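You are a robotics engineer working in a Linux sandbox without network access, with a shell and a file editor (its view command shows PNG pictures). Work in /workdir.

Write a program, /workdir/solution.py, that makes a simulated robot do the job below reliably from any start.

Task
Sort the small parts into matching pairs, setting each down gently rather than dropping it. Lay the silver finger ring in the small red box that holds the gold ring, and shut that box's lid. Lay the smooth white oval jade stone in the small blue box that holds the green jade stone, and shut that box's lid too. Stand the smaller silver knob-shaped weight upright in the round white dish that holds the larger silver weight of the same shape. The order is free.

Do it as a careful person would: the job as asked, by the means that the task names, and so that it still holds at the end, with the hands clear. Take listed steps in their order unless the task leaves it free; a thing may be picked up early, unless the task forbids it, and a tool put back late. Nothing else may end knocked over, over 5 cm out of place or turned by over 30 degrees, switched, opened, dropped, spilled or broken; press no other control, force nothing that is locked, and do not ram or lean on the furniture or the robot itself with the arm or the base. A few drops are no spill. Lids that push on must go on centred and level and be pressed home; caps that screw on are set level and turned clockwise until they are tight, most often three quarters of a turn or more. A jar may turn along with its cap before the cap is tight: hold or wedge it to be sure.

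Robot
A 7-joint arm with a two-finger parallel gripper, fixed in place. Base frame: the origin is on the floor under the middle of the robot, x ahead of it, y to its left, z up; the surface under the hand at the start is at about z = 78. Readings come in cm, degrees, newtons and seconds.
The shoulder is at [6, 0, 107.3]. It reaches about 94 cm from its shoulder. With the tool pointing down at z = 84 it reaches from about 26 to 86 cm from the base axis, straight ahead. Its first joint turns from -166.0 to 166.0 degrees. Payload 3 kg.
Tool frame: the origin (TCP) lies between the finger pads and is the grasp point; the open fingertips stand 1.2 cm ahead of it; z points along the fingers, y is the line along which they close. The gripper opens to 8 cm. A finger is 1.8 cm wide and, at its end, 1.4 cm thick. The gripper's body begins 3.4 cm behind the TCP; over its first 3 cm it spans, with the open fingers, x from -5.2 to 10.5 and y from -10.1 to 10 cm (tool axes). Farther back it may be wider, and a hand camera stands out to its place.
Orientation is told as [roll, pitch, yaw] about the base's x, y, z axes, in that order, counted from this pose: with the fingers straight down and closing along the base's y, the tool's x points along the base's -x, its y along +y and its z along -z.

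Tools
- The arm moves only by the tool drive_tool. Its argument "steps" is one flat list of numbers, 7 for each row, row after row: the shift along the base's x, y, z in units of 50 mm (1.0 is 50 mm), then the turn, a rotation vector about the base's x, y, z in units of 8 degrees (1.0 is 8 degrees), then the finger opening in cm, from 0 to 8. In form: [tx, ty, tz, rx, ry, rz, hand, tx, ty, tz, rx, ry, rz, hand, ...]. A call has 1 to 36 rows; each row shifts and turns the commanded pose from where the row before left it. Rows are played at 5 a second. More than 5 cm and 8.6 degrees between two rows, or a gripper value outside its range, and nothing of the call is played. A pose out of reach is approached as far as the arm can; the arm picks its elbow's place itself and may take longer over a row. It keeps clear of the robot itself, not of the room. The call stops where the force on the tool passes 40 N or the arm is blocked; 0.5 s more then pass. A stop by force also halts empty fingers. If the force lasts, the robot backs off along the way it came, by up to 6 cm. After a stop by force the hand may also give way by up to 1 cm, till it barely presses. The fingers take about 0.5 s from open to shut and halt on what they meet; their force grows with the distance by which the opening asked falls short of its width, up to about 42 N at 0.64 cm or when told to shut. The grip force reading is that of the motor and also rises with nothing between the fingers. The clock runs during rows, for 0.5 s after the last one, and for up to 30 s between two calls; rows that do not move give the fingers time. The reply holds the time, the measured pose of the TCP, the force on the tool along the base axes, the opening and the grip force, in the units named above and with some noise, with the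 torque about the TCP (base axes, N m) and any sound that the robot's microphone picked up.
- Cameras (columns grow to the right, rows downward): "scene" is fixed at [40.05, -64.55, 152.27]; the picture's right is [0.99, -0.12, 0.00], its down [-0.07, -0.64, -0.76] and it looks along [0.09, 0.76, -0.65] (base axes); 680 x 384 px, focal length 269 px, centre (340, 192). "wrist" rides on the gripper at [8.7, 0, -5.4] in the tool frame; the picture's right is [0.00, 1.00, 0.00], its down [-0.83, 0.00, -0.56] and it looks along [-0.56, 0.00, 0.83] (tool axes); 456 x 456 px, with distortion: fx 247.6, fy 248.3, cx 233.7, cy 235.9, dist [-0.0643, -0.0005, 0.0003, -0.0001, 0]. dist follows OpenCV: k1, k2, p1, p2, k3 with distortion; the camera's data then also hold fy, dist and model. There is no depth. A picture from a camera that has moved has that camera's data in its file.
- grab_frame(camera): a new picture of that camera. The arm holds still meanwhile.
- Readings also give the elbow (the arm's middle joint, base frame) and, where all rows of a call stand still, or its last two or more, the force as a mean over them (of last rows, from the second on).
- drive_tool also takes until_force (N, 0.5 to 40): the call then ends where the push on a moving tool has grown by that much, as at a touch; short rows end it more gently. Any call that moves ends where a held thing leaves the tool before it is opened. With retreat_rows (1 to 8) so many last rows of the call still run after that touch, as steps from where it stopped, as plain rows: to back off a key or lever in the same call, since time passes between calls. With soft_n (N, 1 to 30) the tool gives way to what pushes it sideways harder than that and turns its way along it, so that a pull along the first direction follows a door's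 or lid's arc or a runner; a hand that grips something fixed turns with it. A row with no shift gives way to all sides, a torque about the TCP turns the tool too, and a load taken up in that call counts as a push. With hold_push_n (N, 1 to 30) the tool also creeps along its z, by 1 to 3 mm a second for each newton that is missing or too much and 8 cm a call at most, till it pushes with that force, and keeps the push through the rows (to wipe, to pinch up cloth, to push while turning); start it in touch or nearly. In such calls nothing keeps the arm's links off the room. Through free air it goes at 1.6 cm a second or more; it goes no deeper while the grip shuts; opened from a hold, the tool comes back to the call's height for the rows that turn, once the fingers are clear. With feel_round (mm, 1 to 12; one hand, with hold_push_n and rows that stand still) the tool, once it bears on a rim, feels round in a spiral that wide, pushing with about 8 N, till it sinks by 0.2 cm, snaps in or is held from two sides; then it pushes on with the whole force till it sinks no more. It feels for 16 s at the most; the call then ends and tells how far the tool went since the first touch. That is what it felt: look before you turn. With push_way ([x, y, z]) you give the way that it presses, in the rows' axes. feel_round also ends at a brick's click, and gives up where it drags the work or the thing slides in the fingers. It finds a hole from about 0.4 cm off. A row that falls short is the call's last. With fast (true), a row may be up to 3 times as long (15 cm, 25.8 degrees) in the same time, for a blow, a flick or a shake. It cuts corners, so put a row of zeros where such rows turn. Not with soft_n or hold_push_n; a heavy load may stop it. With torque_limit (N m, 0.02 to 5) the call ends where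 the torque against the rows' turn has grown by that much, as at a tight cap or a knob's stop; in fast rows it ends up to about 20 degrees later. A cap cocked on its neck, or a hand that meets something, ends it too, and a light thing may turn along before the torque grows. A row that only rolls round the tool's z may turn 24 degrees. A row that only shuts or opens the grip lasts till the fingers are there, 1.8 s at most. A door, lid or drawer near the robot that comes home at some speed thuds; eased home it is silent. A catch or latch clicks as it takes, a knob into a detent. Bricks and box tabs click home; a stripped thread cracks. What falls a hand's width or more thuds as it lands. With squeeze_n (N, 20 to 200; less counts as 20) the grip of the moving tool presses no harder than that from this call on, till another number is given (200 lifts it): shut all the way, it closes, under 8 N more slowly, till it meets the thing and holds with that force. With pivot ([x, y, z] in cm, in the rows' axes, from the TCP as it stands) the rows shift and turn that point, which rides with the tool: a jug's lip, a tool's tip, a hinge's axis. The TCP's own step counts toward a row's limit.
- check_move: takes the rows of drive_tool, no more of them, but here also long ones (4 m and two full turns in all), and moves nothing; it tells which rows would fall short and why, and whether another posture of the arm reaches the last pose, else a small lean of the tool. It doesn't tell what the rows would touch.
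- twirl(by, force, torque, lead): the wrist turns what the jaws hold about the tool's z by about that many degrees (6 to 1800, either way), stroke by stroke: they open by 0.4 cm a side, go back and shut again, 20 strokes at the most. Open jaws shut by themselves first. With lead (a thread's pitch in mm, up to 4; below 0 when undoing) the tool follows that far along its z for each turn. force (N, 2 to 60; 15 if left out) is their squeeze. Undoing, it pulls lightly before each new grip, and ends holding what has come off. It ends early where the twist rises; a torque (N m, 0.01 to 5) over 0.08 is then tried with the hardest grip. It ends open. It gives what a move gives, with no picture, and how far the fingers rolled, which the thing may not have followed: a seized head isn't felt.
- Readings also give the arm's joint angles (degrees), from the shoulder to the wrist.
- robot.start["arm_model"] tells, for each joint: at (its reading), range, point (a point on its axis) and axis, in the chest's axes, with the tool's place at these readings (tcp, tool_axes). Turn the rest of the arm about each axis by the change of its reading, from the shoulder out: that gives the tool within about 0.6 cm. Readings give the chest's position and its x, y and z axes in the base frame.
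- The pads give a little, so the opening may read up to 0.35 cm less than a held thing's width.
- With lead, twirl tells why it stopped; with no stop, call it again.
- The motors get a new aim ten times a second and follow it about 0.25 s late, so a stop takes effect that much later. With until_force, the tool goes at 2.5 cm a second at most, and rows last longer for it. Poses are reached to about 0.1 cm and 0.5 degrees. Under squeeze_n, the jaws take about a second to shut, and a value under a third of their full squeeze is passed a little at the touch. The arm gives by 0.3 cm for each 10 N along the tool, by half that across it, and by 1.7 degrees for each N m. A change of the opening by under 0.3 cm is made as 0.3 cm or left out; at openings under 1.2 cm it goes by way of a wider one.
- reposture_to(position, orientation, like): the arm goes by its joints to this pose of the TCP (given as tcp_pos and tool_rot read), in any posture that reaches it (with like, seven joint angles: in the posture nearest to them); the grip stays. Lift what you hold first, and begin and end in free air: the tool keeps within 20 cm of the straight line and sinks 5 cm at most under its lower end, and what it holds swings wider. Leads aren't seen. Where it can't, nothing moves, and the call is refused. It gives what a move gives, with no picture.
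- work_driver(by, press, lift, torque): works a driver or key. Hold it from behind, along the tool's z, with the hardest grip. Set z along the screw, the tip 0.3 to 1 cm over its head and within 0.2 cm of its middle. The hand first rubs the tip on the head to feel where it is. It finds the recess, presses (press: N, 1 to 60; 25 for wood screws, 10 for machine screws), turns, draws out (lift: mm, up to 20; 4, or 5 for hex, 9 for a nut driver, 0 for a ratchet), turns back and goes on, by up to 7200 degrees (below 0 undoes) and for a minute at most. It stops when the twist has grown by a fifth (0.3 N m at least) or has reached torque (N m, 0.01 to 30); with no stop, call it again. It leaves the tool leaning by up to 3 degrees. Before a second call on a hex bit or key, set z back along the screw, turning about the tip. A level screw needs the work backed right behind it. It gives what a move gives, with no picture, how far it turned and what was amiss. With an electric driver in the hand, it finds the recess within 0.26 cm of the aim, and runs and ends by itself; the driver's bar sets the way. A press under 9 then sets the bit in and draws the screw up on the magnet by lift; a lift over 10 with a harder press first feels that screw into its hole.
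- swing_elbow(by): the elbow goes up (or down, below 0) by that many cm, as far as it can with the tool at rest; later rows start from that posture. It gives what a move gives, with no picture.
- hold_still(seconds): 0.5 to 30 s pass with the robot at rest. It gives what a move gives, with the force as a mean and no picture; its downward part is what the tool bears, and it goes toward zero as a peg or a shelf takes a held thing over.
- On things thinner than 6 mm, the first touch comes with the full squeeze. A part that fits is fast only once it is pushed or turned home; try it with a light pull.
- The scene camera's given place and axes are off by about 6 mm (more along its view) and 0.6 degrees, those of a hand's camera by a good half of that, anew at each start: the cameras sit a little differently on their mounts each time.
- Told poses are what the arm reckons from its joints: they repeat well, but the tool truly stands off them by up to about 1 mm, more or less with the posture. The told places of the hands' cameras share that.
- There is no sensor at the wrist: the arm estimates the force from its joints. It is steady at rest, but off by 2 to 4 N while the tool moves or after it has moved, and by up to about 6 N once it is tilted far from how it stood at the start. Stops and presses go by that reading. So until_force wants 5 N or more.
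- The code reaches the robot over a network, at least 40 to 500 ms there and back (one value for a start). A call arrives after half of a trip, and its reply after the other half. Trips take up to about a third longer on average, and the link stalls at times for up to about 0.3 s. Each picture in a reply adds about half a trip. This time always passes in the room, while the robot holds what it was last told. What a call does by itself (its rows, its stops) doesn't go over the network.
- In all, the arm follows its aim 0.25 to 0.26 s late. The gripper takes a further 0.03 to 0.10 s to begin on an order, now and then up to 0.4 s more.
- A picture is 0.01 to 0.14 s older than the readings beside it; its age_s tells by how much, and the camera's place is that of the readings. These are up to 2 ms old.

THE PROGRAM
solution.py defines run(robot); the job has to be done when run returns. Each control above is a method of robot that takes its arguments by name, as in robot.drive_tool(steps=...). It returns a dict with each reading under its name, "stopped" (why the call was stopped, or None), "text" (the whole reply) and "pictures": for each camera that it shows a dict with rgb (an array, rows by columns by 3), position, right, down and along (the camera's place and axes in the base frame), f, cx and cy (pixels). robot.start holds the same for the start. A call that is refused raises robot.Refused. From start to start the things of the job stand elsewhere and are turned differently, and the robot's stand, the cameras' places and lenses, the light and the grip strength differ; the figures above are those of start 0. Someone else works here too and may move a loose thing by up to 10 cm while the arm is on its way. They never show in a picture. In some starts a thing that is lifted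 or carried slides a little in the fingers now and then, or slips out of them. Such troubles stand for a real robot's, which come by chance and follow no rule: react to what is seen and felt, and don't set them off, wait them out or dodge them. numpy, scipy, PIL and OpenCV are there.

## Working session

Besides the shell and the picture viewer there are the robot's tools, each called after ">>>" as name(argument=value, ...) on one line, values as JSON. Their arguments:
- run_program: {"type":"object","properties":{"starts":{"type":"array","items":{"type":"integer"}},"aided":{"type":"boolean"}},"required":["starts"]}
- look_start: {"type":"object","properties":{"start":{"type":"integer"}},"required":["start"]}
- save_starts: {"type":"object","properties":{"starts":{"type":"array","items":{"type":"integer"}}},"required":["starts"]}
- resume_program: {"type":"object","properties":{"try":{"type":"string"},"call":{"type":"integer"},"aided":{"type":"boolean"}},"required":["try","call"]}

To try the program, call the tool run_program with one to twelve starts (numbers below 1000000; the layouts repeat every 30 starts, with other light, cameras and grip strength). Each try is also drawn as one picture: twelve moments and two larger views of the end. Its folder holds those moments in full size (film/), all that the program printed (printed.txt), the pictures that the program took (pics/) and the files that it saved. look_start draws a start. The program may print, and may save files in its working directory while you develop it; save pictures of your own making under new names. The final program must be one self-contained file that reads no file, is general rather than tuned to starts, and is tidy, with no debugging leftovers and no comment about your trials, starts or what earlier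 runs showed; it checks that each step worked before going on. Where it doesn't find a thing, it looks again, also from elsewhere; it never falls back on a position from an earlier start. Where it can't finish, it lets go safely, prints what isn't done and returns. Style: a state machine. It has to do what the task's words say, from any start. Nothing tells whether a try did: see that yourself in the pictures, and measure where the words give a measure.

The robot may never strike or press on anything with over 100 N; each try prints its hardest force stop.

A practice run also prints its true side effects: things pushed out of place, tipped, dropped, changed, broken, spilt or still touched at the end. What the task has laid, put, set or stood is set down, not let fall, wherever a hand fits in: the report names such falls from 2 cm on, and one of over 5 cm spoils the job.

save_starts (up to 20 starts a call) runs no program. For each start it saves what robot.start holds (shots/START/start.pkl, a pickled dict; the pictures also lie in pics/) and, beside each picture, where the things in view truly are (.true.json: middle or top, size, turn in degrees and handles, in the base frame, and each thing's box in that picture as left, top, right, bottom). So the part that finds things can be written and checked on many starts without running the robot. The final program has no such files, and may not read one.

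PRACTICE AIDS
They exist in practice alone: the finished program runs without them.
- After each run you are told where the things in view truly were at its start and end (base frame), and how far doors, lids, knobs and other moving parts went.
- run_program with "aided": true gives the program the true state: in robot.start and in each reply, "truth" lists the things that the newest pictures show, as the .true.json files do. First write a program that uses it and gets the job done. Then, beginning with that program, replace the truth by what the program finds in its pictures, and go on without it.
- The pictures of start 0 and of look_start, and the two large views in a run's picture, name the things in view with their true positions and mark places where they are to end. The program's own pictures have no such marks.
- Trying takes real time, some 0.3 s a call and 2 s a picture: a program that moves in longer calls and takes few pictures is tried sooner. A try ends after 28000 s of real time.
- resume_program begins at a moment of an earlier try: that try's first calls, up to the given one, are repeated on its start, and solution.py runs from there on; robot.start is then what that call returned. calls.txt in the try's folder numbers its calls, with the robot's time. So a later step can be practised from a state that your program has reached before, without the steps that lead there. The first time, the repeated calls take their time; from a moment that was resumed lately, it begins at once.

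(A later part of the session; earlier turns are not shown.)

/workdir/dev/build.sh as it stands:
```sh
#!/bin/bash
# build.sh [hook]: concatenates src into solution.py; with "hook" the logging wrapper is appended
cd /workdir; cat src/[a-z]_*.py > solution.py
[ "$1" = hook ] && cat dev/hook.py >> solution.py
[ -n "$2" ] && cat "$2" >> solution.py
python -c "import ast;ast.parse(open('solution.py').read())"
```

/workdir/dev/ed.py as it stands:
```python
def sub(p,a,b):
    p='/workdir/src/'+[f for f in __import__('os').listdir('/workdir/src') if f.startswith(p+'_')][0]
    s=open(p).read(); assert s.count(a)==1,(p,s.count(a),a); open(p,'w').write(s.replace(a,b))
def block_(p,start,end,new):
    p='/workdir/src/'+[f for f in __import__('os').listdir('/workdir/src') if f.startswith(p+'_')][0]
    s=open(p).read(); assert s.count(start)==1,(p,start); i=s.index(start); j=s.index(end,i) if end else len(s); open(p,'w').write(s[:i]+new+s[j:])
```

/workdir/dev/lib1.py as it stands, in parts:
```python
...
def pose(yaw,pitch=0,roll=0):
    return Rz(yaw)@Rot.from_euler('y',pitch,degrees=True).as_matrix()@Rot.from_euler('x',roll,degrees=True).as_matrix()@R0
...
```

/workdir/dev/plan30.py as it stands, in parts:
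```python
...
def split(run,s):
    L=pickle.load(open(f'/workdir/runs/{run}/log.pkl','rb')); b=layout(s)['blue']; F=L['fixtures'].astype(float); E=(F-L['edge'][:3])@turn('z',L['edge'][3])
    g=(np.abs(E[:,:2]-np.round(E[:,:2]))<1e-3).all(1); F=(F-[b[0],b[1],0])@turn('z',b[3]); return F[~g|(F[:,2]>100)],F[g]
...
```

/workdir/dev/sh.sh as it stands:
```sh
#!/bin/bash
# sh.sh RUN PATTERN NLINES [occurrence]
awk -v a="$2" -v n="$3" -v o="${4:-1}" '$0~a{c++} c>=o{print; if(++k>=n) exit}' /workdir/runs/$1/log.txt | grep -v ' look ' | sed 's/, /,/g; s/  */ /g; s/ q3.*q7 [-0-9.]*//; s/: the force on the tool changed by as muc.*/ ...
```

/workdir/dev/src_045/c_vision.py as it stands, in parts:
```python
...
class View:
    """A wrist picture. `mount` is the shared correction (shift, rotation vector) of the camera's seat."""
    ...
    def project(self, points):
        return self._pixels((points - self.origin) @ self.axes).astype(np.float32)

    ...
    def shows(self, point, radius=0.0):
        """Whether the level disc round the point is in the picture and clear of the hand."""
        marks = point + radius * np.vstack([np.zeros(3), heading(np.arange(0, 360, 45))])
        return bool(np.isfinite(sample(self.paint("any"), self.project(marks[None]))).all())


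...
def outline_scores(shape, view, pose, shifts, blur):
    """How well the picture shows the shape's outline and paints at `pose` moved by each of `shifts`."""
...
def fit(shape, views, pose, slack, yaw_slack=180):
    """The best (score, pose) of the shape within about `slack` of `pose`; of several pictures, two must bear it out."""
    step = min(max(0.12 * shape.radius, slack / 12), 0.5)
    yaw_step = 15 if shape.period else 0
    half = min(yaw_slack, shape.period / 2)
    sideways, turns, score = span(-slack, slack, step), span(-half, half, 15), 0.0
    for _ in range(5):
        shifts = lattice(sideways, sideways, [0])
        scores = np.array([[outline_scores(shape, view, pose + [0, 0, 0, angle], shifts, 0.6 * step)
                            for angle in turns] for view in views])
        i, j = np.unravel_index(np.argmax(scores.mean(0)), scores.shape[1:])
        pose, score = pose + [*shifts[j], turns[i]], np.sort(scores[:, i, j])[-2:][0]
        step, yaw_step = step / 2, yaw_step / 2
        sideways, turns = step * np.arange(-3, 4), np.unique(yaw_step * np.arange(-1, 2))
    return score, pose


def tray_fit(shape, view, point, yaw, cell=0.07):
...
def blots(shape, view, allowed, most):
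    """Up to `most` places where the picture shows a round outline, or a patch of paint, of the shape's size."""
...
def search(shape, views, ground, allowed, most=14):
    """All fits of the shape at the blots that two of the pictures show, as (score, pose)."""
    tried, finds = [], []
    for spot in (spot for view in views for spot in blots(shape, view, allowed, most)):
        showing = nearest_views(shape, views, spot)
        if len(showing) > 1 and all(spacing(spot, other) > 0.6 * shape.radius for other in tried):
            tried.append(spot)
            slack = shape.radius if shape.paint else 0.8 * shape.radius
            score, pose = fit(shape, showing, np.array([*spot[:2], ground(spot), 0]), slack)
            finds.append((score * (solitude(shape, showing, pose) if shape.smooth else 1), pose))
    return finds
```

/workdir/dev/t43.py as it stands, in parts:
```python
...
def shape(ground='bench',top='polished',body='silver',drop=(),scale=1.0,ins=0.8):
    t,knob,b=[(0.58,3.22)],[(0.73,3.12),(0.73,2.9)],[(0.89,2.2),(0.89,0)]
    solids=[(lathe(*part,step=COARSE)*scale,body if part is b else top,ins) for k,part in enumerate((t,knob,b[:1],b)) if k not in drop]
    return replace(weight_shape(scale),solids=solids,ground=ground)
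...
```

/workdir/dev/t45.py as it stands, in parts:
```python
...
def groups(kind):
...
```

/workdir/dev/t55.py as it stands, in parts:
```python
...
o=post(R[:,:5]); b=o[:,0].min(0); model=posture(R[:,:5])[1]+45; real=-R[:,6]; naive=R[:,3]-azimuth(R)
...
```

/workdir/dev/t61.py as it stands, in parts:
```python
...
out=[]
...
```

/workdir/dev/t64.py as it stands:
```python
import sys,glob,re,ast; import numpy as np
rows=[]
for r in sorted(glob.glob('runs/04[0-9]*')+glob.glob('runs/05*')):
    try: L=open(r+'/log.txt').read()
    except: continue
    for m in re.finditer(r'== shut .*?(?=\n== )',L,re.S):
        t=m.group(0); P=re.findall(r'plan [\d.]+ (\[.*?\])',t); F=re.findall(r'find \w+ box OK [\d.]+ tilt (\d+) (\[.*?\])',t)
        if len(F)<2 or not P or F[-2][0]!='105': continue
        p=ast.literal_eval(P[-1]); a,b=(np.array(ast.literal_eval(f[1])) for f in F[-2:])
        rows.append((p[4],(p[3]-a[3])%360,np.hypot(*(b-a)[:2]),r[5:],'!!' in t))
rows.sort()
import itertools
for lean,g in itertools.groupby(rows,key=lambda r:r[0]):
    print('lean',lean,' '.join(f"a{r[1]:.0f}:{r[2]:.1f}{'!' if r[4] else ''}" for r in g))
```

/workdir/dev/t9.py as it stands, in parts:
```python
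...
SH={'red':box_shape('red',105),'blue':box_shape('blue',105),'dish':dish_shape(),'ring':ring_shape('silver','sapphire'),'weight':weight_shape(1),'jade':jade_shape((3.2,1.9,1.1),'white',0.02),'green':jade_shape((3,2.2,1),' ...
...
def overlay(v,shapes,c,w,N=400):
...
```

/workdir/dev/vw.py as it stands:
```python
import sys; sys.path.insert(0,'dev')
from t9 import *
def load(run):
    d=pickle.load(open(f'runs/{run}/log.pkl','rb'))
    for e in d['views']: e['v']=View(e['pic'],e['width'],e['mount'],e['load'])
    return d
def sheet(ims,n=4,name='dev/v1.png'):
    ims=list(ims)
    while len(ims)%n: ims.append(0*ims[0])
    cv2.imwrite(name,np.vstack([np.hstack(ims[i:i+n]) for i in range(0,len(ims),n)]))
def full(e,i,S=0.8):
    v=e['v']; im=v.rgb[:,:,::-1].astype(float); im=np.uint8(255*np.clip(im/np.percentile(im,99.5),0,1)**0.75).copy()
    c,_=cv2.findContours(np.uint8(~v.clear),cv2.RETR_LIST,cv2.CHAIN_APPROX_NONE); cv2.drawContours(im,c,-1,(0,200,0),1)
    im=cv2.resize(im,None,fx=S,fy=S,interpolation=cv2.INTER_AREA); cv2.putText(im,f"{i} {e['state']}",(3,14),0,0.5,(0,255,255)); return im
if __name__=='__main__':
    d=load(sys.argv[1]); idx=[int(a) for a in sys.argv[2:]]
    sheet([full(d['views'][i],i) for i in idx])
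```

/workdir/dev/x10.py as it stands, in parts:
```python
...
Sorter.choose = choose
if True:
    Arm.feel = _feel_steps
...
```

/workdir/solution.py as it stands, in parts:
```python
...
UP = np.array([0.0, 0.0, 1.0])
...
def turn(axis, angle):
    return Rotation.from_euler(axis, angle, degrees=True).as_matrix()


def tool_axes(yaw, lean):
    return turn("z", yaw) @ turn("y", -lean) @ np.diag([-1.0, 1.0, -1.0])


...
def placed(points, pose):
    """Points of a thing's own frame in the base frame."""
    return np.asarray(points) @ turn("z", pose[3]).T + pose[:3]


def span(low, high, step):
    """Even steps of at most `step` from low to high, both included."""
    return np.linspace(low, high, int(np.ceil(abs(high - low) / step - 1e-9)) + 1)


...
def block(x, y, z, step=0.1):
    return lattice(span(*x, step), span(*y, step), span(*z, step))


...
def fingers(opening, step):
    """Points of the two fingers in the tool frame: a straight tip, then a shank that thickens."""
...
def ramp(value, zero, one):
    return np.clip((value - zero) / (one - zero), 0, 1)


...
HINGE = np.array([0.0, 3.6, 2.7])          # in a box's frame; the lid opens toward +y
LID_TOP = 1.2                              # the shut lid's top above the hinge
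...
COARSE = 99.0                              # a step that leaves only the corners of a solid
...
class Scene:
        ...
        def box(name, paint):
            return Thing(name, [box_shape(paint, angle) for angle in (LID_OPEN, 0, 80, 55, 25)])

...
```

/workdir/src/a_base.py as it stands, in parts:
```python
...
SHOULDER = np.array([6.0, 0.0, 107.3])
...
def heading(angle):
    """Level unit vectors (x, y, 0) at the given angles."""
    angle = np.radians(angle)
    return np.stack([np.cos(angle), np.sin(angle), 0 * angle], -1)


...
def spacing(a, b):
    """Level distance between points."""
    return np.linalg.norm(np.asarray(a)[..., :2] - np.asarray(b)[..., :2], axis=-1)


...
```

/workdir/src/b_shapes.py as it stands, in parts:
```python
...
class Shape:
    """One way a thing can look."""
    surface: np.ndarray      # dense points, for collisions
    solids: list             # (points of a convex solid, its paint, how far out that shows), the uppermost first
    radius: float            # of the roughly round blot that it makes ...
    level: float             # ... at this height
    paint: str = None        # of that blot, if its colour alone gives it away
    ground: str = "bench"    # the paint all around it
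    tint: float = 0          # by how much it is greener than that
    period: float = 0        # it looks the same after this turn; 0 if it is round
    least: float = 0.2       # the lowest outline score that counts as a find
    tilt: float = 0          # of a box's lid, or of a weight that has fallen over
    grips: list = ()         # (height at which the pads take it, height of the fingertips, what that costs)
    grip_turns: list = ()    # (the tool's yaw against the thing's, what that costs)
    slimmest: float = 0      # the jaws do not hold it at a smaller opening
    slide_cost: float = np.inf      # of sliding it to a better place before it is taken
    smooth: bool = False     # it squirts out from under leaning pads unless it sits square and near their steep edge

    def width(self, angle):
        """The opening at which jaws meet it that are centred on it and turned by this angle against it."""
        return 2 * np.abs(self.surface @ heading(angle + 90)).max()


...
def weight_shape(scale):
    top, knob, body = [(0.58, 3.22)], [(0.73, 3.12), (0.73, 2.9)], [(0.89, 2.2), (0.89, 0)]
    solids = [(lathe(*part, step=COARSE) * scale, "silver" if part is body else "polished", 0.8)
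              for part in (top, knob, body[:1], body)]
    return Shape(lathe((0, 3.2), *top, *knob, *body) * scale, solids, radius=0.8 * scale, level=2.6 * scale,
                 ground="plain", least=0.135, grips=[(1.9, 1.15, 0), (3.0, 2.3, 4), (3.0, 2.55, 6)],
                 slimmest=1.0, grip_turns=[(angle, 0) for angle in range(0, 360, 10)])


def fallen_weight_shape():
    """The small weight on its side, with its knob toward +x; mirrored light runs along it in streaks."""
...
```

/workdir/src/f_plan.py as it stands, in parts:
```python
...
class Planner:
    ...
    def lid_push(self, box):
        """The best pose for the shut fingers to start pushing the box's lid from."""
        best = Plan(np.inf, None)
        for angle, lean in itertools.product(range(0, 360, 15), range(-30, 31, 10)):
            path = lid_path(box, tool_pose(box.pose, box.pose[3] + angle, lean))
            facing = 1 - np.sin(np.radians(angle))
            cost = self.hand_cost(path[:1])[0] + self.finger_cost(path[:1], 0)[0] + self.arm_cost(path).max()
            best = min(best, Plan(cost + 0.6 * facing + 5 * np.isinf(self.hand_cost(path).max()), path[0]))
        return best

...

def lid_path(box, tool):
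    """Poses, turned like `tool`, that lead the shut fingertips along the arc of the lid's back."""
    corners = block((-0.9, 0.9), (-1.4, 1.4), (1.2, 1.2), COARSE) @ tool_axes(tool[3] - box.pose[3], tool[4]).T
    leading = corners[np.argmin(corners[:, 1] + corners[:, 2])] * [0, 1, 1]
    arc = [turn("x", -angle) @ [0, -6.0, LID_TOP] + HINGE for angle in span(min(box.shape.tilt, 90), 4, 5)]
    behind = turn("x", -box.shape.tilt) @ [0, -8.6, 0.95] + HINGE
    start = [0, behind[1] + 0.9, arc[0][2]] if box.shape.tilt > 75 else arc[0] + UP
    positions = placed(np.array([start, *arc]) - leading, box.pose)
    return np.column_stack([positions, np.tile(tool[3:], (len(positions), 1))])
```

```bash
cd /workdir && grep "  lid\|plan" runs/049_start2479/log.txt | uniq | cut -c1-100; grep -c leant runs/049_start2479/log.txt; ls runs | awk -F_start '{print $0, $2%30}' | awk '$2==14||$2==19||$2==21' | tr '\n' ';'
```

```text
  plan 11.8 [0.32, 73.43, 88.19, 30.94, -30.0] 0.0
  plan 11.41 [0.2, 73.35, 88.19, 30.94, -30.0] 0.0
  lid 0 [-0.02, 5.71, 10.29] [-0.07, 3.67, 2.7] 83.5
  lid 0 [-0.02, 5.71, 10.29] [-0.07, 3.67, 2.7] 83.6
  lid 2 [-0.01, 4.67, 10.3] [-0.07, 3.67, 2.7] 76.5
  lid 4 [-0.01, 3.68, 10.17] [-0.07, 3.67, 2.7] 69.1
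  lid 6 [0.01, 2.69, 9.85] [-0.07, 3.67, 2.7] 59.0
  lid 8 [-0.0, 1.79, 9.43] [-0.07, 3.67, 2.7] 50.4
  lid 10 [0.0, 0.97, 8.78] [-0.07, 3.67, 2.7] 40.2
  lid 12 [-0.01, 0.28, 8.09] [-0.07, 3.67, 2.7] 30.5
  lid 14 [0.01, -0.34, 7.2] [-0.07, 3.67, 2.7] 20.3
  lid 16 [-0.0, -0.77, 6.27] [-0.07, 3.67, 2.7] 10.6
  lid 18 [0.01, -0.88, 5.8] [-0.07, 3.67, 2.7] 6.1
0
009_start14 14;009_start19 19;009_start21 21;010_start19 19;019_start21 21;025_start44 14;028_start51 21;029_start109 19;037_start1004 14;046_start2361 21;048_start2474 14;048_start2479 19;048_start2481 21;049_start2479 19;
```

```bash
cd /workdir && python - <<'E'
exec(open('dev/ed.py').read())
block_('f','def lid_path(box, tool):','\n\n\n' , '''def lid_path(box, tool):
    """Poses, turned like `tool`, that lead the shut fingertips along the arc of the lid's back.

    They rise until the lid is past upright, so that its edge cannot wedge under the flare of the fingers.
    """
    corners = block((-0.9, 0.9), (-1.4, 1.4), (1.2, 1.2), COARSE) @ tool_axes(tool[3] - box.pose[3], tool[4]).T
    leading = corners[np.argmin(corners[:, 1] + corners[:, 2])] * [0, 1, 1]
    arc = [turn("x", -angle) @ [0, -6.0 - ramp(angle, 45, 90), LID_TOP] + HINGE
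           for angle in span(min(box.shape.tilt, 90), 4, 5)]
    behind = turn("x", -box.shape.tilt) @ [0, -8.6, 0.95] + HINGE
    start = [0, behind[1] + 0.9, arc[0][2] - 1] if box.shape.tilt > 75 else arc[0] + UP
    positions = placed(np.array([start, *arc]) - leading, box.pose)
    return np.column_stack([positions, np.tile(tool[3:], (len(positions), 1))])''')
E
tail -18 src/f_plan.py; sed -i 's/^if True:/if False:/' dev/x10.py; dev/build.sh hook dev/x10.py; sed -i 's/range(-30, 31, 10)/range(0, 31, 10)/' solution.py
```

```text
        return best[1]


def lid_path(box, tool):
    """Poses, turned like `tool`, that lead the shut fingertips along the arc of the lid's back.

    They rise until the lid is past upright, so that its edge cannot wedge under the flare of the fingers.
    """
    corners = block((-0.9, 0.9), (-1.4, 1.4), (1.2, 1.2), COARSE) @ tool_axes(tool[3] - box.pose[3], tool[4]).T
    leading = corners[np.argmin(corners[:, 1] + corners[:, 2])] * [0, 1, 1]
    arc = [turn("x", -angle) @ [0, -6.0 - ramp(angle, 45, 90), LID_TOP] + HINGE
           for angle in span(min(box.shape.tilt, 90), 4, 5)]
    behind = turn("x", -box.shape.tilt) @ [0, -8.6, 0.95] + HINGE
    start = [0, behind[1] + 0.9, arc[0][2] - 1] if box.shape.tilt > 75 else arc[0] + UP
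    positions = placed(np.array([start, *arc]) - leading, box.pose)
    return np.column_stack([positions, np.tile(tool[3:], (len(positions), 1))])
```

>>> run_program(starts=[2479,2481,2474], aided=true)

```text
start 2479: the program ran to its end; ended at 210 s after 91 calls; force stops 0; side effects: none; picture: runs/050_start2479/film.png
truly, at the start (base frame, cm): ring middle [37.7, 60.8, 78.4], turned 80.0 degrees; stone box middle [4.8, 65.7, 79.3], turned 32.0 degrees; red box lid middle [2.0, 70.2, 84.5], turned to 105.0 degrees (shut 0.0, open 105.0); jade stone middle [25.4, 76.3, 78.9], turned 148.0 degrees; stone box middle [42.0, 54.0, 79.3], turned 0.0 degrees; blue box lid middle [42.0, 59.3, 84.5], turned to 105.0 degrees (shut 0.0, open 105.0); test weight middle [37.8, 45.5, 79.6], turned 115.0 degrees; gel dish top [60.0, 54.0, 78.4], turned 0.0 degrees; focus knob middle [-14.8, 63.5, 97.7], turned to -0.8 degrees (shut -90.0, open 180.0); microscope head middle [-16.1, 70.2, 112.2], slid to -0.0 (shut -0.6, open 1.2); microscope lamp switch middle [-7.8, 59.4, 81.5], turned to -12.0 degrees (shut -12.0, open 12.0); ring middle [3.9, 64.9, 78.8], turned 32.0 degrees; gem microscope middle [-13.7, 75.5, 91.1], turned 0.0 degrees; test ticket middle [17.0, 73.5, 78.0], turned 3.0 degrees
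truly, at the end (base frame, cm): ring middle [37.7, 60.8, 78.4], turned 80.0 degrees; stone box middle [4.8, 65.8, 79.3], turned 31.0 degrees; red box lid middle [5.1, 65.4, 81.4], turned to -0.0 degrees (shut 0.0, open 105.0); jade stone middle [25.4, 76.3, 78.9], turned 148.0 degrees; stone box middle [42.0, 54.0, 79.3], turned 0.0 degrees; blue box lid middle [42.0, 59.3, 84.5], turned to 105.0 degrees (shut 0.0, open 105.0); test weight middle [37.8, 45.5, 79.6], turned 115.0 degrees; gel dish top [60.0, 54.0, 78.4], turned 0.0 degrees; microscope lamp switch middle [-7.8, 59.4, 81.5], turned to -12.0 degrees (shut -12.0, open 12.0); focus knob middle [-14.8, 63.5, 97.7], turned to -0.8 degrees (shut -90.0, open 180.0); test ticket middle [17.0, 73.5, 78.0], turned 3.0 degrees; gem microscope middle [-13.7, 75.5, 91.1], turned 0.0 degrees; microscope head middle [-16.1, 70.2, 112.2], slid to -0.0 (shut -0.6, open 1.2); paper cup middle [0.7, 88.8, 81.5], turned 0.0 degrees; sorting tray middle [34.0, 73.5, 78.6], turned 0.0 degrees; jade stone middle [41.0, 54.0, 78.9], turned 0.0 degrees
truly, parts that move: red box lid turns from 0 (shut) to 105 (open) degrees: 105 at the start, -0 to 105 on the way, -0 at the end; blue box lid turns from 0 (shut) to 105 (open) degrees: 105 at the start, 105 to 105 on the way, 105 at the end; focus knob turns from -90 (shut) to 180 (open) degrees: -0.8 at the start, -0.8 to -0.8 on the way, -0.8 at the end; microscope head slides from -6 (shut) to 12 (open) mm: -0 at the start, -0 to -0 on the way, -0 at the end; microscope lamp switch turns from -12 (shut) to 12 (open) degrees: -12 at the start, -12 to -12 on the way, -12 at the end; cabinet plus button slides from 0 (shut) to 2 (open) mm: -0 at the start, -0 to -0 on the way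, -0 at the end; cabinet minus button slides from 0 (shut) to 2 (open) mm: -0 at the start, -0 to -0 on the way, -0 at the end; cabinet drying button slides from 0 (shut) to 2 (open) mm: -0 at the start, -0 to -0 on the way, -0 at the end

start 2481: the program ran to its end; ended at 220 s after 91 calls; force stops 0; side effects: none; picture: runs/050_start2481/film.png
truly, at the start (base frame, cm): ring middle [48.9, 48.2, 78.4], turned 145.0 degrees; stone box middle [11.4, 59.3, 79.3], turned 63.0 degrees; red box lid middle [6.7, 61.7, 84.5], turned to 105.0 degrees (shut 0.0, open 105.0); jade stone middle [30.4, 81.3, 78.9], turned 148.0 degrees; stone box middle [47.0, 59.0, 79.3], turned 0.0 degrees; blue box lid middle [47.0, 64.3, 84.5], turned to 105.0 degrees (shut 0.0, open 105.0); test weight middle [73.7, 57.9, 79.6], turned 46.0 degrees; gel dish top [65.0, 59.0, 78.4], turned 0.0 degrees; focus knob middle [-9.8, 68.5, 97.7], turned to -0.8 degrees (shut -90.0, open 180.0); zoom knob middle [-4.9, 70.9, 111.9], turned to 0.0 degrees (shut 0.0, open 180.0); microscope lamp switch middle [-2.8, 64.4, 81.5], turned to -12.0 degrees (shut -12.0, open 12.0); ring middle [11.0, 58.1, 78.8], turned 63.0 degrees; microscope head middle [-11.1, 75.2, 112.2], slid to -0.0 (shut -0.6, open 1.2)
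truly, at the end (base frame, cm): stone box middle [11.4, 59.3, 79.3], turned 63.0 degrees; red box lid middle [11.9, 59.1, 81.4], turned to -0.0 degrees (shut 0.0, open 105.0); jade stone middle [30.4, 81.3, 78.9], turned 148.0 degrees; stone box middle [47.0, 59.0, 79.3], turned 0.0 degrees; blue box lid middle [47.0, 64.3, 84.5], turned to 105.0 degrees (shut 0.0, open 105.0); test weight middle [73.7, 57.9, 79.6], turned 46.0 degrees; gel dish top [65.0, 59.0, 78.4], turned 0.0 degrees; microscope lamp switch middle [-2.8, 64.4, 81.5], turned to -12.0 degrees (shut -12.0, open 12.0); focus knob middle [-9.8, 68.5, 97.7], turned to -0.8 degrees (shut -90.0, open 180.0); zoom knob middle [-4.9, 70.9, 111.9], turned to 0.0 degrees (shut 0.0, open 180.0); gem microscope middle [-8.7, 80.5, 91.1], turned 0.0 degrees; test ticket middle [22.0, 78.5, 78.0], turned 3.0 degrees; microscope head middle [-11.1, 75.2, 112.2], slid to -0.0 (shut -0.6, open 1.2); amethyst stone middle [36.5, 75.9, 79.1], turned 7.0 degrees; jade stone middle [46.0, 59.0, 78.9], turned 0.0 degrees; citrine stone middle [35.7, 80.8, 79.0], turned -165.0 degrees
truly, parts that move: red box lid turns from 0 (shut) to 105 (open) degrees: 105 at the start, -0 to 105 on the way, -0 at the end; blue box lid turns from 0 (shut) to 105 (open) degrees: 105 at the start, 105 to 105 on the way, 105 at the end; focus knob turns from -90 (shut) to 180 (open) degrees: -0.8 at the start, -0.8 to -0.8 on the way, -0.8 at the end; zoom knob turns from 0 (shut) to 180 (open) degrees: 0 at the start, 0 to 0 on the way, 0 at the end; microscope lamp switch turns from -12 (shut) to 12 (open) degrees: -12 at the start, -12 to -12 on the way, -12 at the end; microscope head slides from -6 (shut) to 12 (open) mm: -0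 at the start, -0 to -0 on the way, -0 at the end; right gas strut turns from -40 (shut) to 25 (open) degrees: -0 at the start, -0 to -0 on the way, -0 at the end; cabinet plus button slides from 0 (shut) to 2 (open) mm: -0 at the start, -0 to -0 on the way, -0 at the end

start 2474: the program ran to its end; ended at 215 s after 99 calls; force stops 0; side effects: none; picture: runs/050_start2474/film.png
truly, at the start (base frame, cm): ring middle [58.5, -15.2, 78.4], turned 35.0 degrees; stone box middle [49.8, 1.1, 79.3], turned -63.0 degrees; red box lid middle [54.5, 3.5, 84.5], turned to 105.0 degrees (shut 0.0, open 105.0); jade stone middle [71.3, -20.4, 78.9], turned 58.0 degrees; stone box middle [49.0, -37.0, 79.3], turned -90.0 degrees; blue box lid middle [54.3, -37.0, 84.5], turned to 105.0 degrees (shut 0.0, open 105.0); test weight middle [57.2, -46.0, 79.6], turned -81.0 degrees; gel dish top [49.0, -55.0, 78.4], turned -90.0 degrees; ring middle [49.1, 2.1, 78.8], turned -63.0 degrees; jade stone middle [49.0, -36.0, 78.9], turned -90.0 degrees; zoom knob middle [60.9, 14.9, 111.9], turned to 0.0 degrees (shut 0.0, open 180.0); microscope lamp switch middle [54.4, 12.8, 81.5], turned to -12.0 degrees (shut -12.0, open 12.0); amethyst stone middle [65.9, -26.5, 79.1], turned -83.0 degrees; focus knob middle [58.5, 19.8, 97.7], turned to -0.8 degrees (shut -90.0, open 180.0); test ticket middle [68.5, -12.0, 78.0], turned -87.0 degrees; ruby stone middle [65.6, -31.4, 79.0], turned -36.0 degrees
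truly, at the end (base frame, cm): ring middle [58.5, -15.2, 78.4], turned 35.0 degrees; stone box middle [49.6, 1.0, 79.3], turned -63.0 degrees; red box lid middle [49.1, 0.8, 81.4], turned to 0.0 degrees (shut 0.0, open 105.0); jade stone middle [71.3, -20.4, 78.9], turned 58.0 degrees; stone box middle [49.0, -37.0, 79.3], turned -90.0 degrees; blue box lid middle [54.3, -37.0, 84.5], turned to 105.0 degrees (shut 0.0, open 105.0); test weight middle [57.2, -46.0, 79.6], turned -81.0 degrees; gel dish top [49.0, -55.0, 78.4], turned -90.0 degrees; microscope lamp switch middle [54.4, 12.8, 81.5], turned to -12.0 degrees (shut -12.0, open 12.0); focus knob middle [58.5, 19.8, 97.7], turned to -0.8 degrees (shut -90.0, open 180.0); zoom knob middle [60.9, 14.9, 111.9], turned to 0.0 degrees (shut 0.0, open 180.0); gem microscope middle [70.5, 18.7, 91.1], turned -90.0 degrees; test ticket middle [68.5, -12.0, 78.0], turned -87.0 degrees; microscope head middle [65.2, 21.1, 112.2], slid to -0.0 (shut -0.6, open 1.2); amethyst stone middle [65.9, -26.5, 79.1], turned -83.0 degrees; jade stone middle [49.0, -36.0, 78.9], turned -90.0 degrees
truly, parts that move: red box lid turns from 0 (shut) to 105 (open) degrees: 105 at the start, 0 to 105 on the way, 0 at the end; blue box lid turns from 0 (shut) to 105 (open) degrees: 105 at the start, 105 to 105 on the way, 105 at the end; zoom knob turns from 0 (shut) to 180 (open) degrees: 0 at the start, 0 to 0 on the way, 0 at the end; microscope lamp switch turns from -12 (shut) to 12 (open) degrees: -12 at the start, -12 to -12 on the way, -12 at the end; focus knob turns from -90 (shut) to 180 (open) degrees: -0.8 at the start, -0.8 to -0.8 on the way, -0.8 at the end; microscope head slides from -6 (shut) to 12 (open) mm: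 -0 at the start, -0 to -0 on the way, -0 at the end; cabinet plus button slides from 0 (shut) to 2 (open) mm: -0 at the start, -0 to -0 on the way, -0 at the end; right gas strut turns from -40 (shut) to 25 (open) degrees: -0 at the start, -0 to -0 on the way, -0 at the end
shut: the fingers met something behind the red box
```

```bash
cd /workdir && python dev/t64.py | tail -2; W=150 dev/sh.sh 050_start2474 '== shut' 44 | cut -c1-150; grep -c leant runs/050*/log.txt
```

```text
lean 20.0 a135:0.2 a135:2.2
lean 30.0 a165:0.2 a165:0.2 a165:2.3! a165:2.5
== shut silver ring cpu 80
 plan 24.43 [58.06,4.94,88.19,87.19,30.0] 0.0
 #63 t157 call 6 [57.58,-28.01,93.05] [-0.2,-9.8,88.9] F [0.2,-0.4,1.1] w 8.0 0.0 
 #64 t159 call 6 [57.84,-11.51,93.07] [-0.1,-20.1,88.3] F [-0.4,-0.3,1.6] w 8.0 0.0 
 #65 t161 call 6 [58.13,4.99,92.97] [-0.1,-29.9,87.0] F [0.0,0.0,0.7] w 8.0 0.0 
 #66 t162 call 0 [58.13,4.98,92.97] [-0.1,-30.0,87.0] F [0.0,-0.1,0.8] w 8.0 0.0 
 find red box OK 0.44 tilt 105 [49.91,1.08,78.0,-62.81] err [0.11,-0.02,0.0,0.19]
 plan 25.46 [57.87,5.17,88.19,87.19,30.0] 0.0
 #68 t164 call 1 [57.86,5.16,92.99] [-0.1,-30.0,87.0] F [-0.2,0.0,0.5] w 8.0 0.1 
 #69 t165 call 0 [57.87,5.15,92.98] [-0.1,-30.0,87.0] F [-0.1,0.1,0.6] w 8.0 0.0 
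 #70 t168 call 2 [57.87,5.14,92.98] [-0.1,-30.0,87.0] F [0.0,0.0,0.5] w 0.0 0.0 
 #71 t169 call 1 8 [57.87,5.14,92.98] [-0.1,-30.0,87.0] F [-0.3,0.0,0.6] w 0.0 0.1 
 still red box True 0.29 [-0.02,-0.0]
 #73 t173 call 10 6 [57.88,5.13,88.43] [0.0,-30.0,87.0] F [-0.5,0.2,2.6] w 0.0 0.1 stopped in row 10
!! SETBACK shut the fingers met something behind the red box
== recover silver ring cpu 81
 #74 t174 call 3 [57.84,5.16,90.48] [-0.1,-29.9,87.0] F [0.9,0.3,0.9] w 0.0 0.1 
 #75 t175 call 2 [57.86,5.17,93.08] [-0.1,-29.9,87.0] F [0.2,1.7,1.8] w 0.0 0.1 
== choose silver ring cpu 81
== shut silver ring cpu 81
 plan 31.94 [57.96,5.22,88.19,102.19,30.0] 0.0
 #76 t177 call 3 [58.0,5.2,92.95] [0.0,-30.1,102.5] F [-1.4,-0.1,1.7] w 0.0 0.1 
 #77 t178 call 0 [57.99,5.21,92.94] [0.1,-30.2,102.4] F [-1.5,-0.3,1.7] w 0.0 0.1 
 find red box OK 0.59 tilt 105 [49.79,1.03,78.0,-63.75] err [-0.01,-0.07,0.0,-0.75]
 plan 29.85 [57.9,5.03,88.19,101.25,30.0] 0.0
 #79 t180 call 1 [57.96,5.06,93.02] [0.1,-30.2,101.3] F [-0.3,0.8,2.0] w 0.0 0.0 
 #80 t180 call 0 [57.96,5.06,93.0] [0.1,-30.2,101.3] F [-0.2,1.0,2.5] w 0.0 0.2 
 #81 t181 call 1 8 [57.95,5.06,93.0] [0.1,-30.2,101.4] F [-0.3,1.2,2.4] w 0.0 0.0 
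 still red box True 0.37 [-0.14,0.26]
 #83 t184 call 10 6 [57.92,5.03,88.27] [0.1,-30.2,101.3] F [0.6,1.2,2.9] w 0.0 0.0 
 #84 t192 call 36 10 [49.58,0.97,85.41] [0.1,-30.1,101.3] F [-0.8,0.7,2.2] w 0.0 0.0 
 #85 t194 call 7 10 [48.92,0.7,83.74] [0.1,-30.1,101.3] F [0.0,0.3,0.5] w 0.0 0.0 
 #86 t197 call 20 14 [48.91,0.68,83.31] [0.1,-30.1,101.3] F [0.6,0.7,0.8] w 0.0 0.1 stopped in row 10
 #87 t199 call 3 [48.87,0.68,85.3] [0.0,-30.0,101.3] F [-0.7,0.6,1.5] w 0.0 0.1 
 #88 t200 call 4 [48.91,0.66,92.99] [0.0,-30.0,101.3] F [-1.0,0.4,0.6] w 0.0 0.1 
 #89 t202 call 2 [48.92,0.65,92.98] [0.0,-30.0,101.3] F [-0.8,0.7,0.9] w 8.0 0.1 
 #90 t203 call 1 [48.92,0.65,92.98] [0.0,-30.0,101.3] F [-0.9,0.4,1.0] w 8.0 0.0 
 #91 t204 call 2 [44.32,-0.4,93.0] [-0.1,-30.0,101.3] F [-0.3,0.3,1.0] w 8.0 0.1 
 #92 t205 call 0 [44.34,-0.39,92.99] [0.0,-30.0,101.3] F [-0.5,0.2,1.0] w 8.0 0.1 
 #93 t208 call 8 [44.37,-0.41,93.06] [0.0,-14.9,148.1] F [-0.2,0.7,1.0] w 8.0 0.1 
runs/050_start2474/log.txt:0
runs/050_start2479/log.txt:0
runs/050_start2481/log.txt:0
```

```bash
cd /workdir && ls runs/*/log.pkl | awk -F/ '{print substr($2,1,3)}' | uniq -c | tr '\n' ' '; ls dev/*.py | tr '\n' ' '; cat dev/mod.py; df -h /workdir | tail -1
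```

```text
      1 004       1 005       1 006       1 007       1 008       6 009       1 011       1 012       1 013       1 015       1 016       1 017       3 018       3 019       6 025       4 026       4 027       6 028       8 029       4 030       8 031       6 032       6 037       6 045       6 046       4 047       6 048       1 049       3 050 dev/box30.py dev/cam.py dev/collect.py dev/drop30.py dev/ed.py dev/hook.py dev/lib0.py dev/lib1.py dev/mem.py dev/mkj.py dev/mkw.py dev/mod.py dev/mont.py dev/plan30.py dev/plan30b.py dev/prof.py dev/sheet.py dev/showlog.py dev/slide30.py dev/sol_038.py dev/st.py dev/sum.py dev/t1.py dev/t10.py dev/t11.py dev/t12.py dev/t13.py dev/t14.py dev/t15.py dev/t16.py dev/t17.py dev/t18.py dev/t19.py dev/t2.py dev/t20.py dev/t21.py dev/t22.py dev/t23.py dev/t24.py dev/t25.py dev/t26.py dev/t27.py dev/t28.py dev/t29.py dev/t3.py dev/t30.py dev/t31.py dev/t32.py dev/t33.py dev/t34.py dev/t35.py dev/t36.py dev/t37.py dev/t4.py dev/t40.py dev/t41.py dev/t42.py dev/t43.py dev/t44.py dev/t45.py dev/t46.py dev/t47.py dev/t48.py dev/t49.py dev/t5.py dev/t50.py dev/t51.py dev/t52.py dev/t53.py dev/t54.py dev/t55.py dev/t56.py dev/t57.py dev/t58.py dev/t59.py dev/t6.py dev/t60.py dev/t61.py dev/t62.py dev/t63.py dev/t64.py dev/t7.py dev/t8.py dev/t9.py dev/tab.py dev/tab2.py dev/tab3.py dev/vw.py dev/wd.py dev/x1.py dev/x10.py dev/x2.py dev/x3.py dev/x4.py dev/x5.py dev/x6.py dev/x7.py dev/x8.py dev/x9.py dev/zoomrun.py import glob,os,pickle,time
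_src=''.join(open(f).read() for f in sorted(glob.glob(os.environ.get('SRC','/workdir/src')+'/[a-z]_*.py')))
exec(compile(_src,'solution','exec'))
def truth_pose(T):
    o={}
    for t in T:
        n=t['name']
        if 'centre' not in t: continue
        c=np.array(t['centre'],float); y=t.get('yaw',0); f=t.get('foot_top_z',[0])[0]
        if n=='ring': o['ring' if c[2]<78.6 else 'gold']=np.array([*(c+0.25*heading(y+90))[:2],f,y])
        if n=='jade stone': o['jade' if t['size'][0]>3.1 else 'green']=np.array([*c[:2],f,y])
        if n=='test weight': o['weight' if t['size'][2]<3.5 else 'big']=np.array([*c[:2],f,0])
        if n=='desiccant dish': o['dish']=np.array([*c[:2],f,0])
        if n=='stone box':
            for col in ('red','blue'):
                if any(l['name']==col+' box lid' and spacing(l['pivot'],c)<3.9 for l in T): o[col]=np.array([*c[:2],f,y])
    return o
/dev/vda        252G  7.6G   74G  10% /
```

```bash
cd /workdir && cat > dev/t65.py <<'E'
"""look-around benchmark: t65.py part half  (pairs of cruise-height views that show the part off-centre)"""
import sys; sys.path.insert(0,'dev')
from vw import *
part,half=sys.argv[1],int(sys.argv[2]); sh=SH[part]; res=[]; t0=time.time()
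runs=[r.split('/')[1] for r in sorted(glob.glob('runs/0[34]*/log.pkl')) if r[5:8] in('030','031','032','037','045','046','048')][half::2]
for run in runs:
    d=pickle.load(open(f'runs/{run}/log.pkl','rb')); E=d['views']; rng=np.random.default_rng(len(E)); groups={}
    for i,e in enumerate(E):
        T=e['truth']
        if part not in T or abs(e['pose'][2]-93)>1 or e['load'] is not None: continue
        tp=T[part]
        if any(h in T and spacing(T[h],tp)<4 for h in('red','blue','dish')) or abs(tp[2]-78.2)>0.25: continue
        if part=='weight' and any(t['name']=='test weight' and t.get('tilt',0)>10 for t in e['raw'] or []): continue
        if not any('centre' in t and spacing(t['centre'],tp)<0.5 for t in e['raw'] or []): continue
        if spacing(e['pic']['position'],tp)<20: groups.setdefault(tuple(tp[:2].round()),[]).append(i)
    for key,idx in groups.items():
        tp=E[idx[0]]['truth'][part]; V={i:View(E[i]['pic'],E[i]['width'],E[i]['mount']) for i in idx}
        V={i:v for i,v in V.items() if v.shows(tp[:3]+sh.level*UP,min(sh.radius,1.5))}
        pairs=[p for p in itertools.combinations(V,2) if spacing(V[p[0]].origin,V[p[1]].origin)>5]
        for k in rng.permutation(len(pairs))[:2]:
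            near=tp[:3]+8*heading(rng.uniform(0,360)); H=[E[idx[0]]['truth'].get(h) for h in('red','blue','dish')]
            def allowed(s):
                ok=spacing(s,near)<16
                for h in H:
                    if h is not None: ok&=spacing(s,h)>4.2
                return ok
            F=[f for f in search(sh,[V[i] for i in pairs[k]],lambda s:tp[2] if part!='jade' else 78.2,allowed) if allowed(f[1][None])[0]]
            good=max([s for s,p in F if spacing(p,tp)<0.7],default=0); bad=max([s for s,p in F if spacing(p,tp)>1.5],default=0)
            res.append((good/sh.least,bad/sh.least))
            if good<sh.least or bad>0.8*sh.least: print(run,pairs[k],'good %.2f bad %.2f at truth %.2f'%(*res[-1],fit(sh,[V[i] for i in pairs[k]],tp,0.5)[0]/sh.least),flush=True)
res=np.array(res); print(part,len(res),'hit',(res[:,0]>=1).sum(),'false',(res[:,1]>=1).sum(),'maxbad %.2f'%res[:,1].max(),'t %.0f'%(time.time()-t0))
E
export OMP_NUM_THREADS=1 OPENBLAS_NUM_THREADS=1; (python dev/t65.py weight 0 > /tmp/a0 &  python dev/t65.py weight 1 > /tmp/a1; wait); cat /tmp/a0 /tmp/a1
```

```text
030_start122 (19, 30) good 0.00 bad 0.03 at truth 0.00
032_start235 (21, 40) good 0.99 bad 0.06 at truth 0.98
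037_start1100 (21, 30) good 0.00 bad 0.33 at truth -0.00
037_start1100 (23, 29) good 0.04 bad 0.06 at truth 0.04
048_start2472 (21, 31) good 0.97 bad 0.15 at truth 0.95
weight 48 hit 43 false 0 maxbad 0.40 t 40
030_start135 (37, 40) good -0.08 bad 0.14 at truth 1.93
031_start235 (54, 129) good 0.82 bad 0.10 at truth 0.83
031_start235 (83, 131) good 1.00 bad 0.17 at truth 0.99
037_start1062 (20, 22) good 0.94 bad 0.06 at truth 0.96
045_start2072 (19, 36) good 0.00 bad 0.07 at truth 0.00
045_start2196 (30, 42) good 0.34 bad 0.42 at truth 0.34
045_start2196 (31, 42) good 0.32 bad 0.45 at truth 0.33
046_start2196 (48, 50) good 0.53 bad 0.18 at truth 0.53
046_start2392 (30, 33) good -0.00 bad 0.07 at truth -0.00
046_start2392 (20, 30) good 0.00 bad 0.24 at truth -0.00
048_start2474 (81, 101) good 0.80 bad 0.06 at truth 0.83
048_start2480 (21, 23) good 0.07 bad 0.25 at truth 0.07
048_start2480 (22, 31) good 0.29 bad 0.09 at truth 0.22
weight 52 hit 39 false 0 maxbad 0.48 t 45
```

```bash
cd /workdir && cat > dev/t66.py <<'E'
import sys; sys.path.insert(0,'dev')
from vw import *
sh=SH['weight']; ims=[]
for run,idx in (('030_start122',(19,30)),('032_start235',(21,40)),('037_start1100',(21,30,23,29)),('048_start2472',(21,31)),('045_start2196',(30,42)),('046_start2196',(48,50)),('046_start2392',(30,33)),('048_start2480',(21,23,22,31)),('048_start2474',(81,101,47)),('030_start135',(37,))):
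    E=pickle.load(open(f'runs/{run}/log.pkl','rb'))['views']
    for i in idx:
        e=E[i]; v=View(e['pic'],e['width'],e['mount']); tp=e['truth']['weight']; s,p=fit(sh,[v],tp,0.4); s2=fit(replace(sh,ground='any'),[v],tp,0.4)[0]
        im=overlay(v,[],tp[:3]+1.6*UP,3.5,190); cv2.putText(im,f'{run[-4:]} {i} {s/sh.least:.2f} {s2/sh.least:.2f}',(2,14),0,0.5,(0,0,255)); ims.append(im)
sheet(ims,8)
E
python dev/t66.py
```

```text
(no output)
```

View /workdir/dev/v1.png

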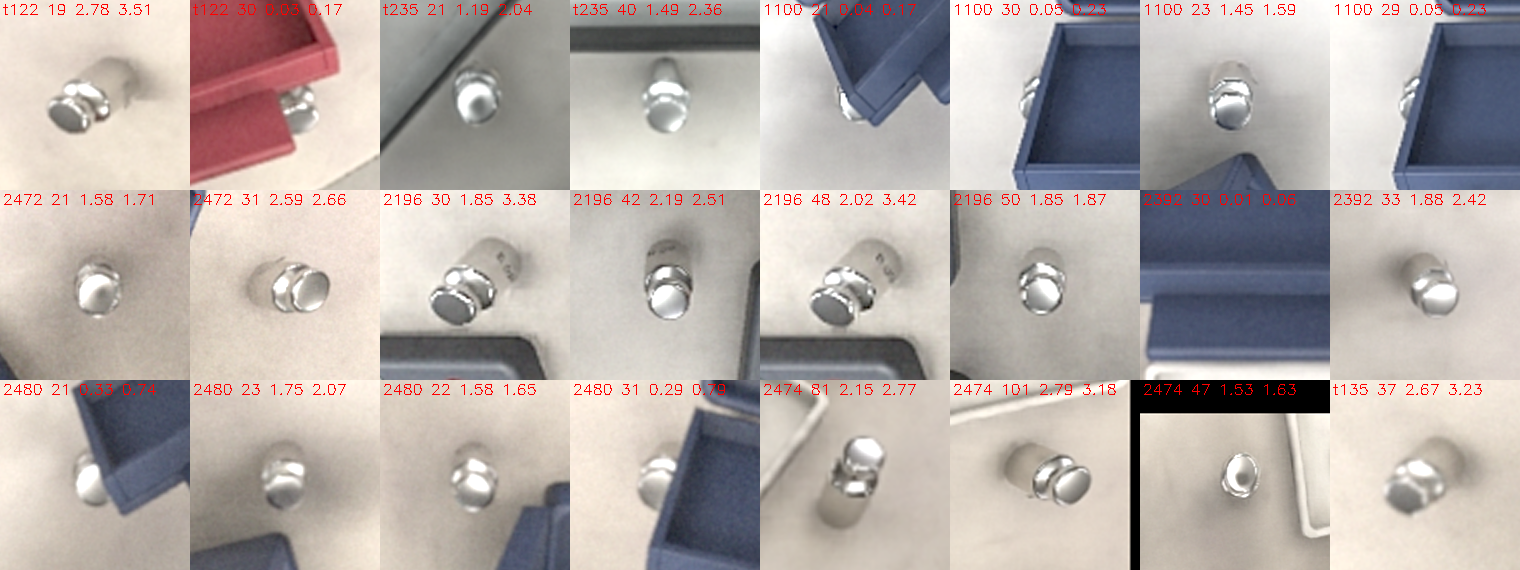

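```bash
cd /workdir && cat > dev/t67.py <<'E'
import sys; sys.path.insert(0,'dev')
from vw import *
sh=SH['weight']
for run,idx in (('032_start235',(21,40)),('048_start2472',(21,31)),('045_start2196',(30,42)),('046_start2196',(48,50)),('048_start2474',(81,101,47))):
    E=pickle.load(open(f'runs/{run}/log.pkl','rb'))['views']; o=[]
    for i in idx:
        e=E[i]; v=View(e['pic'],e['width'],e['mount']); tp=e['truth']['weight']; s,p=fit(sh,[v],tp,0.4)
        o.append(f"{i}: {np.round(p-tp,2)[:2]} cam {np.round(v.origin-tp[:3])[:2]} yaw {e['pose'][3]:.0f}")
    print(run,*o,np.round(e['mount'],3))
E=pickle.load(open(f'runs/048_start2474/log.pkl','rb'))['views']; e=E[47]; v=View(e['pic'],e['width'],e['mount']); tp=e['truth']['weight']
b=blots(sh,v,lambda s:spacing(s,tp)<3,99); print([np.round(x-tp[:3],1) for x in b]); print(v.project(tp[:3]+2.6*UP))
E
python dev/t67.py
```

```text
032_start235 21: [-0.07 -0.  ] cam [-2. -2.] yaw 45 40: [-0.03  0.08] cam [-0. -9.] yaw 90 [ 0.246 -0.051 -0.302 -0.003 -0.002 -0.   ]
048_start2472 21: [-0.03  0.04] cam [-3. -1.] yaw 15 31: [-0.14  0.14] cam [ 9. -6.] yaw 60 [-0.423 -0.162 -0.041 -0.001  0.003  0.007]
045_start2196 30: [-0.09 -0.12] cam [-14. -12.] yaw 90 42: [-0.25  0.09] cam [-9. -0.] yaw -0 [-0.072  0.382  0.511 -0.002  0.001  0.   ]
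046_start2196 48: [-0.08 -0.07] cam [-14. -11.] yaw 90 50: [0.19 0.12] cam [7. 0.] yaw 180 [-0.081  0.385  0.512 -0.002  0.001 -0.   ]
048_start2474 81: [-0.04  0.33] cam [-4. 20.] yaw 125 101: [ 0.01 -0.09] cam [ 8. 12.] yaw 165 47: [ 0.14 -0.12] cam [-1. -1.] yaw -105 [ 0.034 -0.036 -0.485  0.003  0.001 -0.006]
[array([ 0.3, -0.3,  0. ]), array([ 1.1, -2.3,  0. ]), array([1.1, 1.3, 0. ]), array([-1.5, -1.1,  0. ])]
[246.10426   42.360615]
```

```bash
cd /workdir && python - <<'E'
exec(open('dev/ed.py').read())
sub('c',"""        pose, score = pose + [*shifts[j], turns[i]], np.sort(scores[:, i, j])[-2:][0]
""","""        pose = pose + [*shifts[j], turns[i]]
""")
sub('c',"sideways, turns, score = span(-slack, slack, step), span(-half, half, 15), 0.0","sideways, turns = span(-slack, slack, step), span(-half, half, 15)")
sub('c',"""np.unique(yaw_step * np.arange(-1, 2))
    return score, pose
""","""np.unique(yaw_step * np.arange(-1, 2))
    play = block((-shape.play, shape.play), (-shape.play, shape.play), (0, 0), 0.06) if len(views) > 1 else [[0, 0, 0]]
    return sorted(outline_scores(shape, view, pose, play, 0).max() for view in views)[-2:][0], pose
""")
sub('b',"""    tilt: float = 0   ""","""    play: float = 0          # by how much pictures may disagree about its place, if its outline is very fine
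    tilt: float = 0   """)
sub('b','ground="plain", least=0.135,','ground="plain", least=0.135, play=0.3,')
sub('c',"slack = shape.radius if shape.paint else 0.8 * shape.radius","slack = shape.radius if shape.paint else 0.8 * max(shape.radius, shape.level)")
E
export OMP_NUM_THREADS=1 OPENBLAS_NUM_THREADS=1; (python dev/t65.py weight 0 > /tmp/a0 &  python dev/t65.py weight 1 > /tmp/a1; wait); cat /tmp/a0 /tmp/a1;  (python dev/t65.py ring 0 > /tmp/a0 &  python dev/t65.py ring 1 > /tmp/a1; wait); cat /tmp/a0 /tmp/a1; (python dev/t65.py jade 0 > /tmp/a0 &  python dev/t65.py jade 1 > /tmp/a1; wait); cat /tmp/a0 /tmp/a1
```

```text
030_start122 (19, 30) good 0.03 bad 0.06 at truth 0.03
037_start1100 (21, 30) good 0.00 bad 0.42 at truth 0.02
037_start1100 (23, 29) good 0.05 bad 0.07 at truth 0.05
weight 48 hit 45 false 0 maxbad 0.48 t 49
031_start235 (54, 129) good 0.86 bad 0.19 at truth 0.82
045_start2072 (19, 36) good 0.01 bad 0.07 at truth 0.01
046_start2392 (30, 33) good 0.01 bad 0.43 at truth 0.01
046_start2392 (20, 30) good 0.01 bad 0.33 at truth 0.01
048_start2480 (21, 23) good 0.29 bad 0.35 at truth 0.29
048_start2480 (22, 31) good 0.29 bad 0.12 at truth 0.29
weight 52 hit 46 false 0 maxbad 0.51 t 55
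048_start2479 (33, 35) good 0.00 bad 0.29 at truth 0.00
ring 48 hit 47 false 0 maxbad 0.60 t 103
046_start2392 (30, 33) good 0.05 bad 0.32 at truth 0.01
ring 44 hit 43 false 0 maxbad 0.79 t 94
030_start127 (28, 31) good 0.55 bad 0.43 at truth 0.45
032_start235 (17, 24) good -0.06 bad -0.01 at truth -0.06
046_start2328 (25, 36) good 0.80 bad 0.42 at truth 0.83
jade 40 hit 37 false 0 maxbad 0.58 t 47
031_start235 (19, 39) good -0.01 bad 0.24 at truth -0.09
032_start245 (18, 31) good 2.25 bad 0.82 at truth 2.14
046_start2196 (27, 34) good 0.96 bad 0.44 at truth 0.66
jade 46 hit 44 false 0 maxbad 0.82 t 53
```

```bash
cd /workdir && cat > dev/t68.py <<'E'
"""collects fallen-weight candidates (true and false) from logs: t68.py half"""
import sys; sys.path.insert(0,'dev')
from vw import *
half=int(sys.argv[1]); sh=fallen_weight_shape(); out=[]
runs=[r.split('/')[1] for r in sorted(glob.glob('runs/0[234]*/log.pkl')) if r[5:8] in('029','030','031','032','037','045','046','047','048')][half::2]
for run in runs:
    d=pickle.load(open(f'runs/{run}/log.pkl','rb')); E=d['views']; rng=np.random.default_rng(len(E))
    idx=[i for i,e in enumerate(E) if e['pose'][2]>92 and e['load'] is None and e['state']!='survey' or (e['state']=='survey' and abs(e['pose'][2]-93)<1)]
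    def lying(i): return [np.array(t['centre']) for t in E[i]['raw'] or [] if t['name']=='test weight' and t.get('tilt',0)>60]
    pairs=[(a,b) for a,b in zip(idx,idx[1:]) if 5<spacing(E[a]['pic']['position'],E[b]['pic']['position'])<25]
    lie=[p for p in pairs if lying(p[0]) and lying(p[1]) and spacing(lying(p[0])[0],lying(p[1])[0])<0.3 and all(spacing(E[i]['pic']['position'],lying(i)[0])<20 for i in p)]
    pick=[pairs[k] for k in rng.permutation(len(pairs))[:4]]+[lie[k] for k in rng.permutation(len(lie))[:4]]
    for p in dict.fromkeys(pick):
        V=[View(E[i]['pic'],E[i]['width'],E[i]['mount']) for i in p]; T=E[p[0]]['truth']
        def allowed(s):
            ok=((s[:,:3]-d['edge'][:3])@turn('z',d['edge'][3]))[:,1]>-1
            for h in('red','blue','dish'):
                if h in T: ok&=spacing(s,T[h])>4.2
            return ok&(spacing(s,SHOULDER)<93)
        for s,pose in search(sh,V,lambda s:78.0,allowed,10):
            true=any(spacing(pose,c)<1.2 for c in lying(p[0]))
            if allowed(pose[None])[0] and (s>0.8*sh.least or true): out.append((run,p,s,pose,true))
pickle.dump(out,open(f'/tmp/fall{half}.pkl','wb')); print(len(out),sum(o[4] for o in out))
E
export OMP_NUM_THREADS=1 OPENBLAS_NUM_THREADS=1; time (python dev/t68.py 0 &  python dev/t68.py 1; wait)
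```

```text
250 8
296 23
real	3m6.958s
user	5m53.540s
sys	0m0.933s
```

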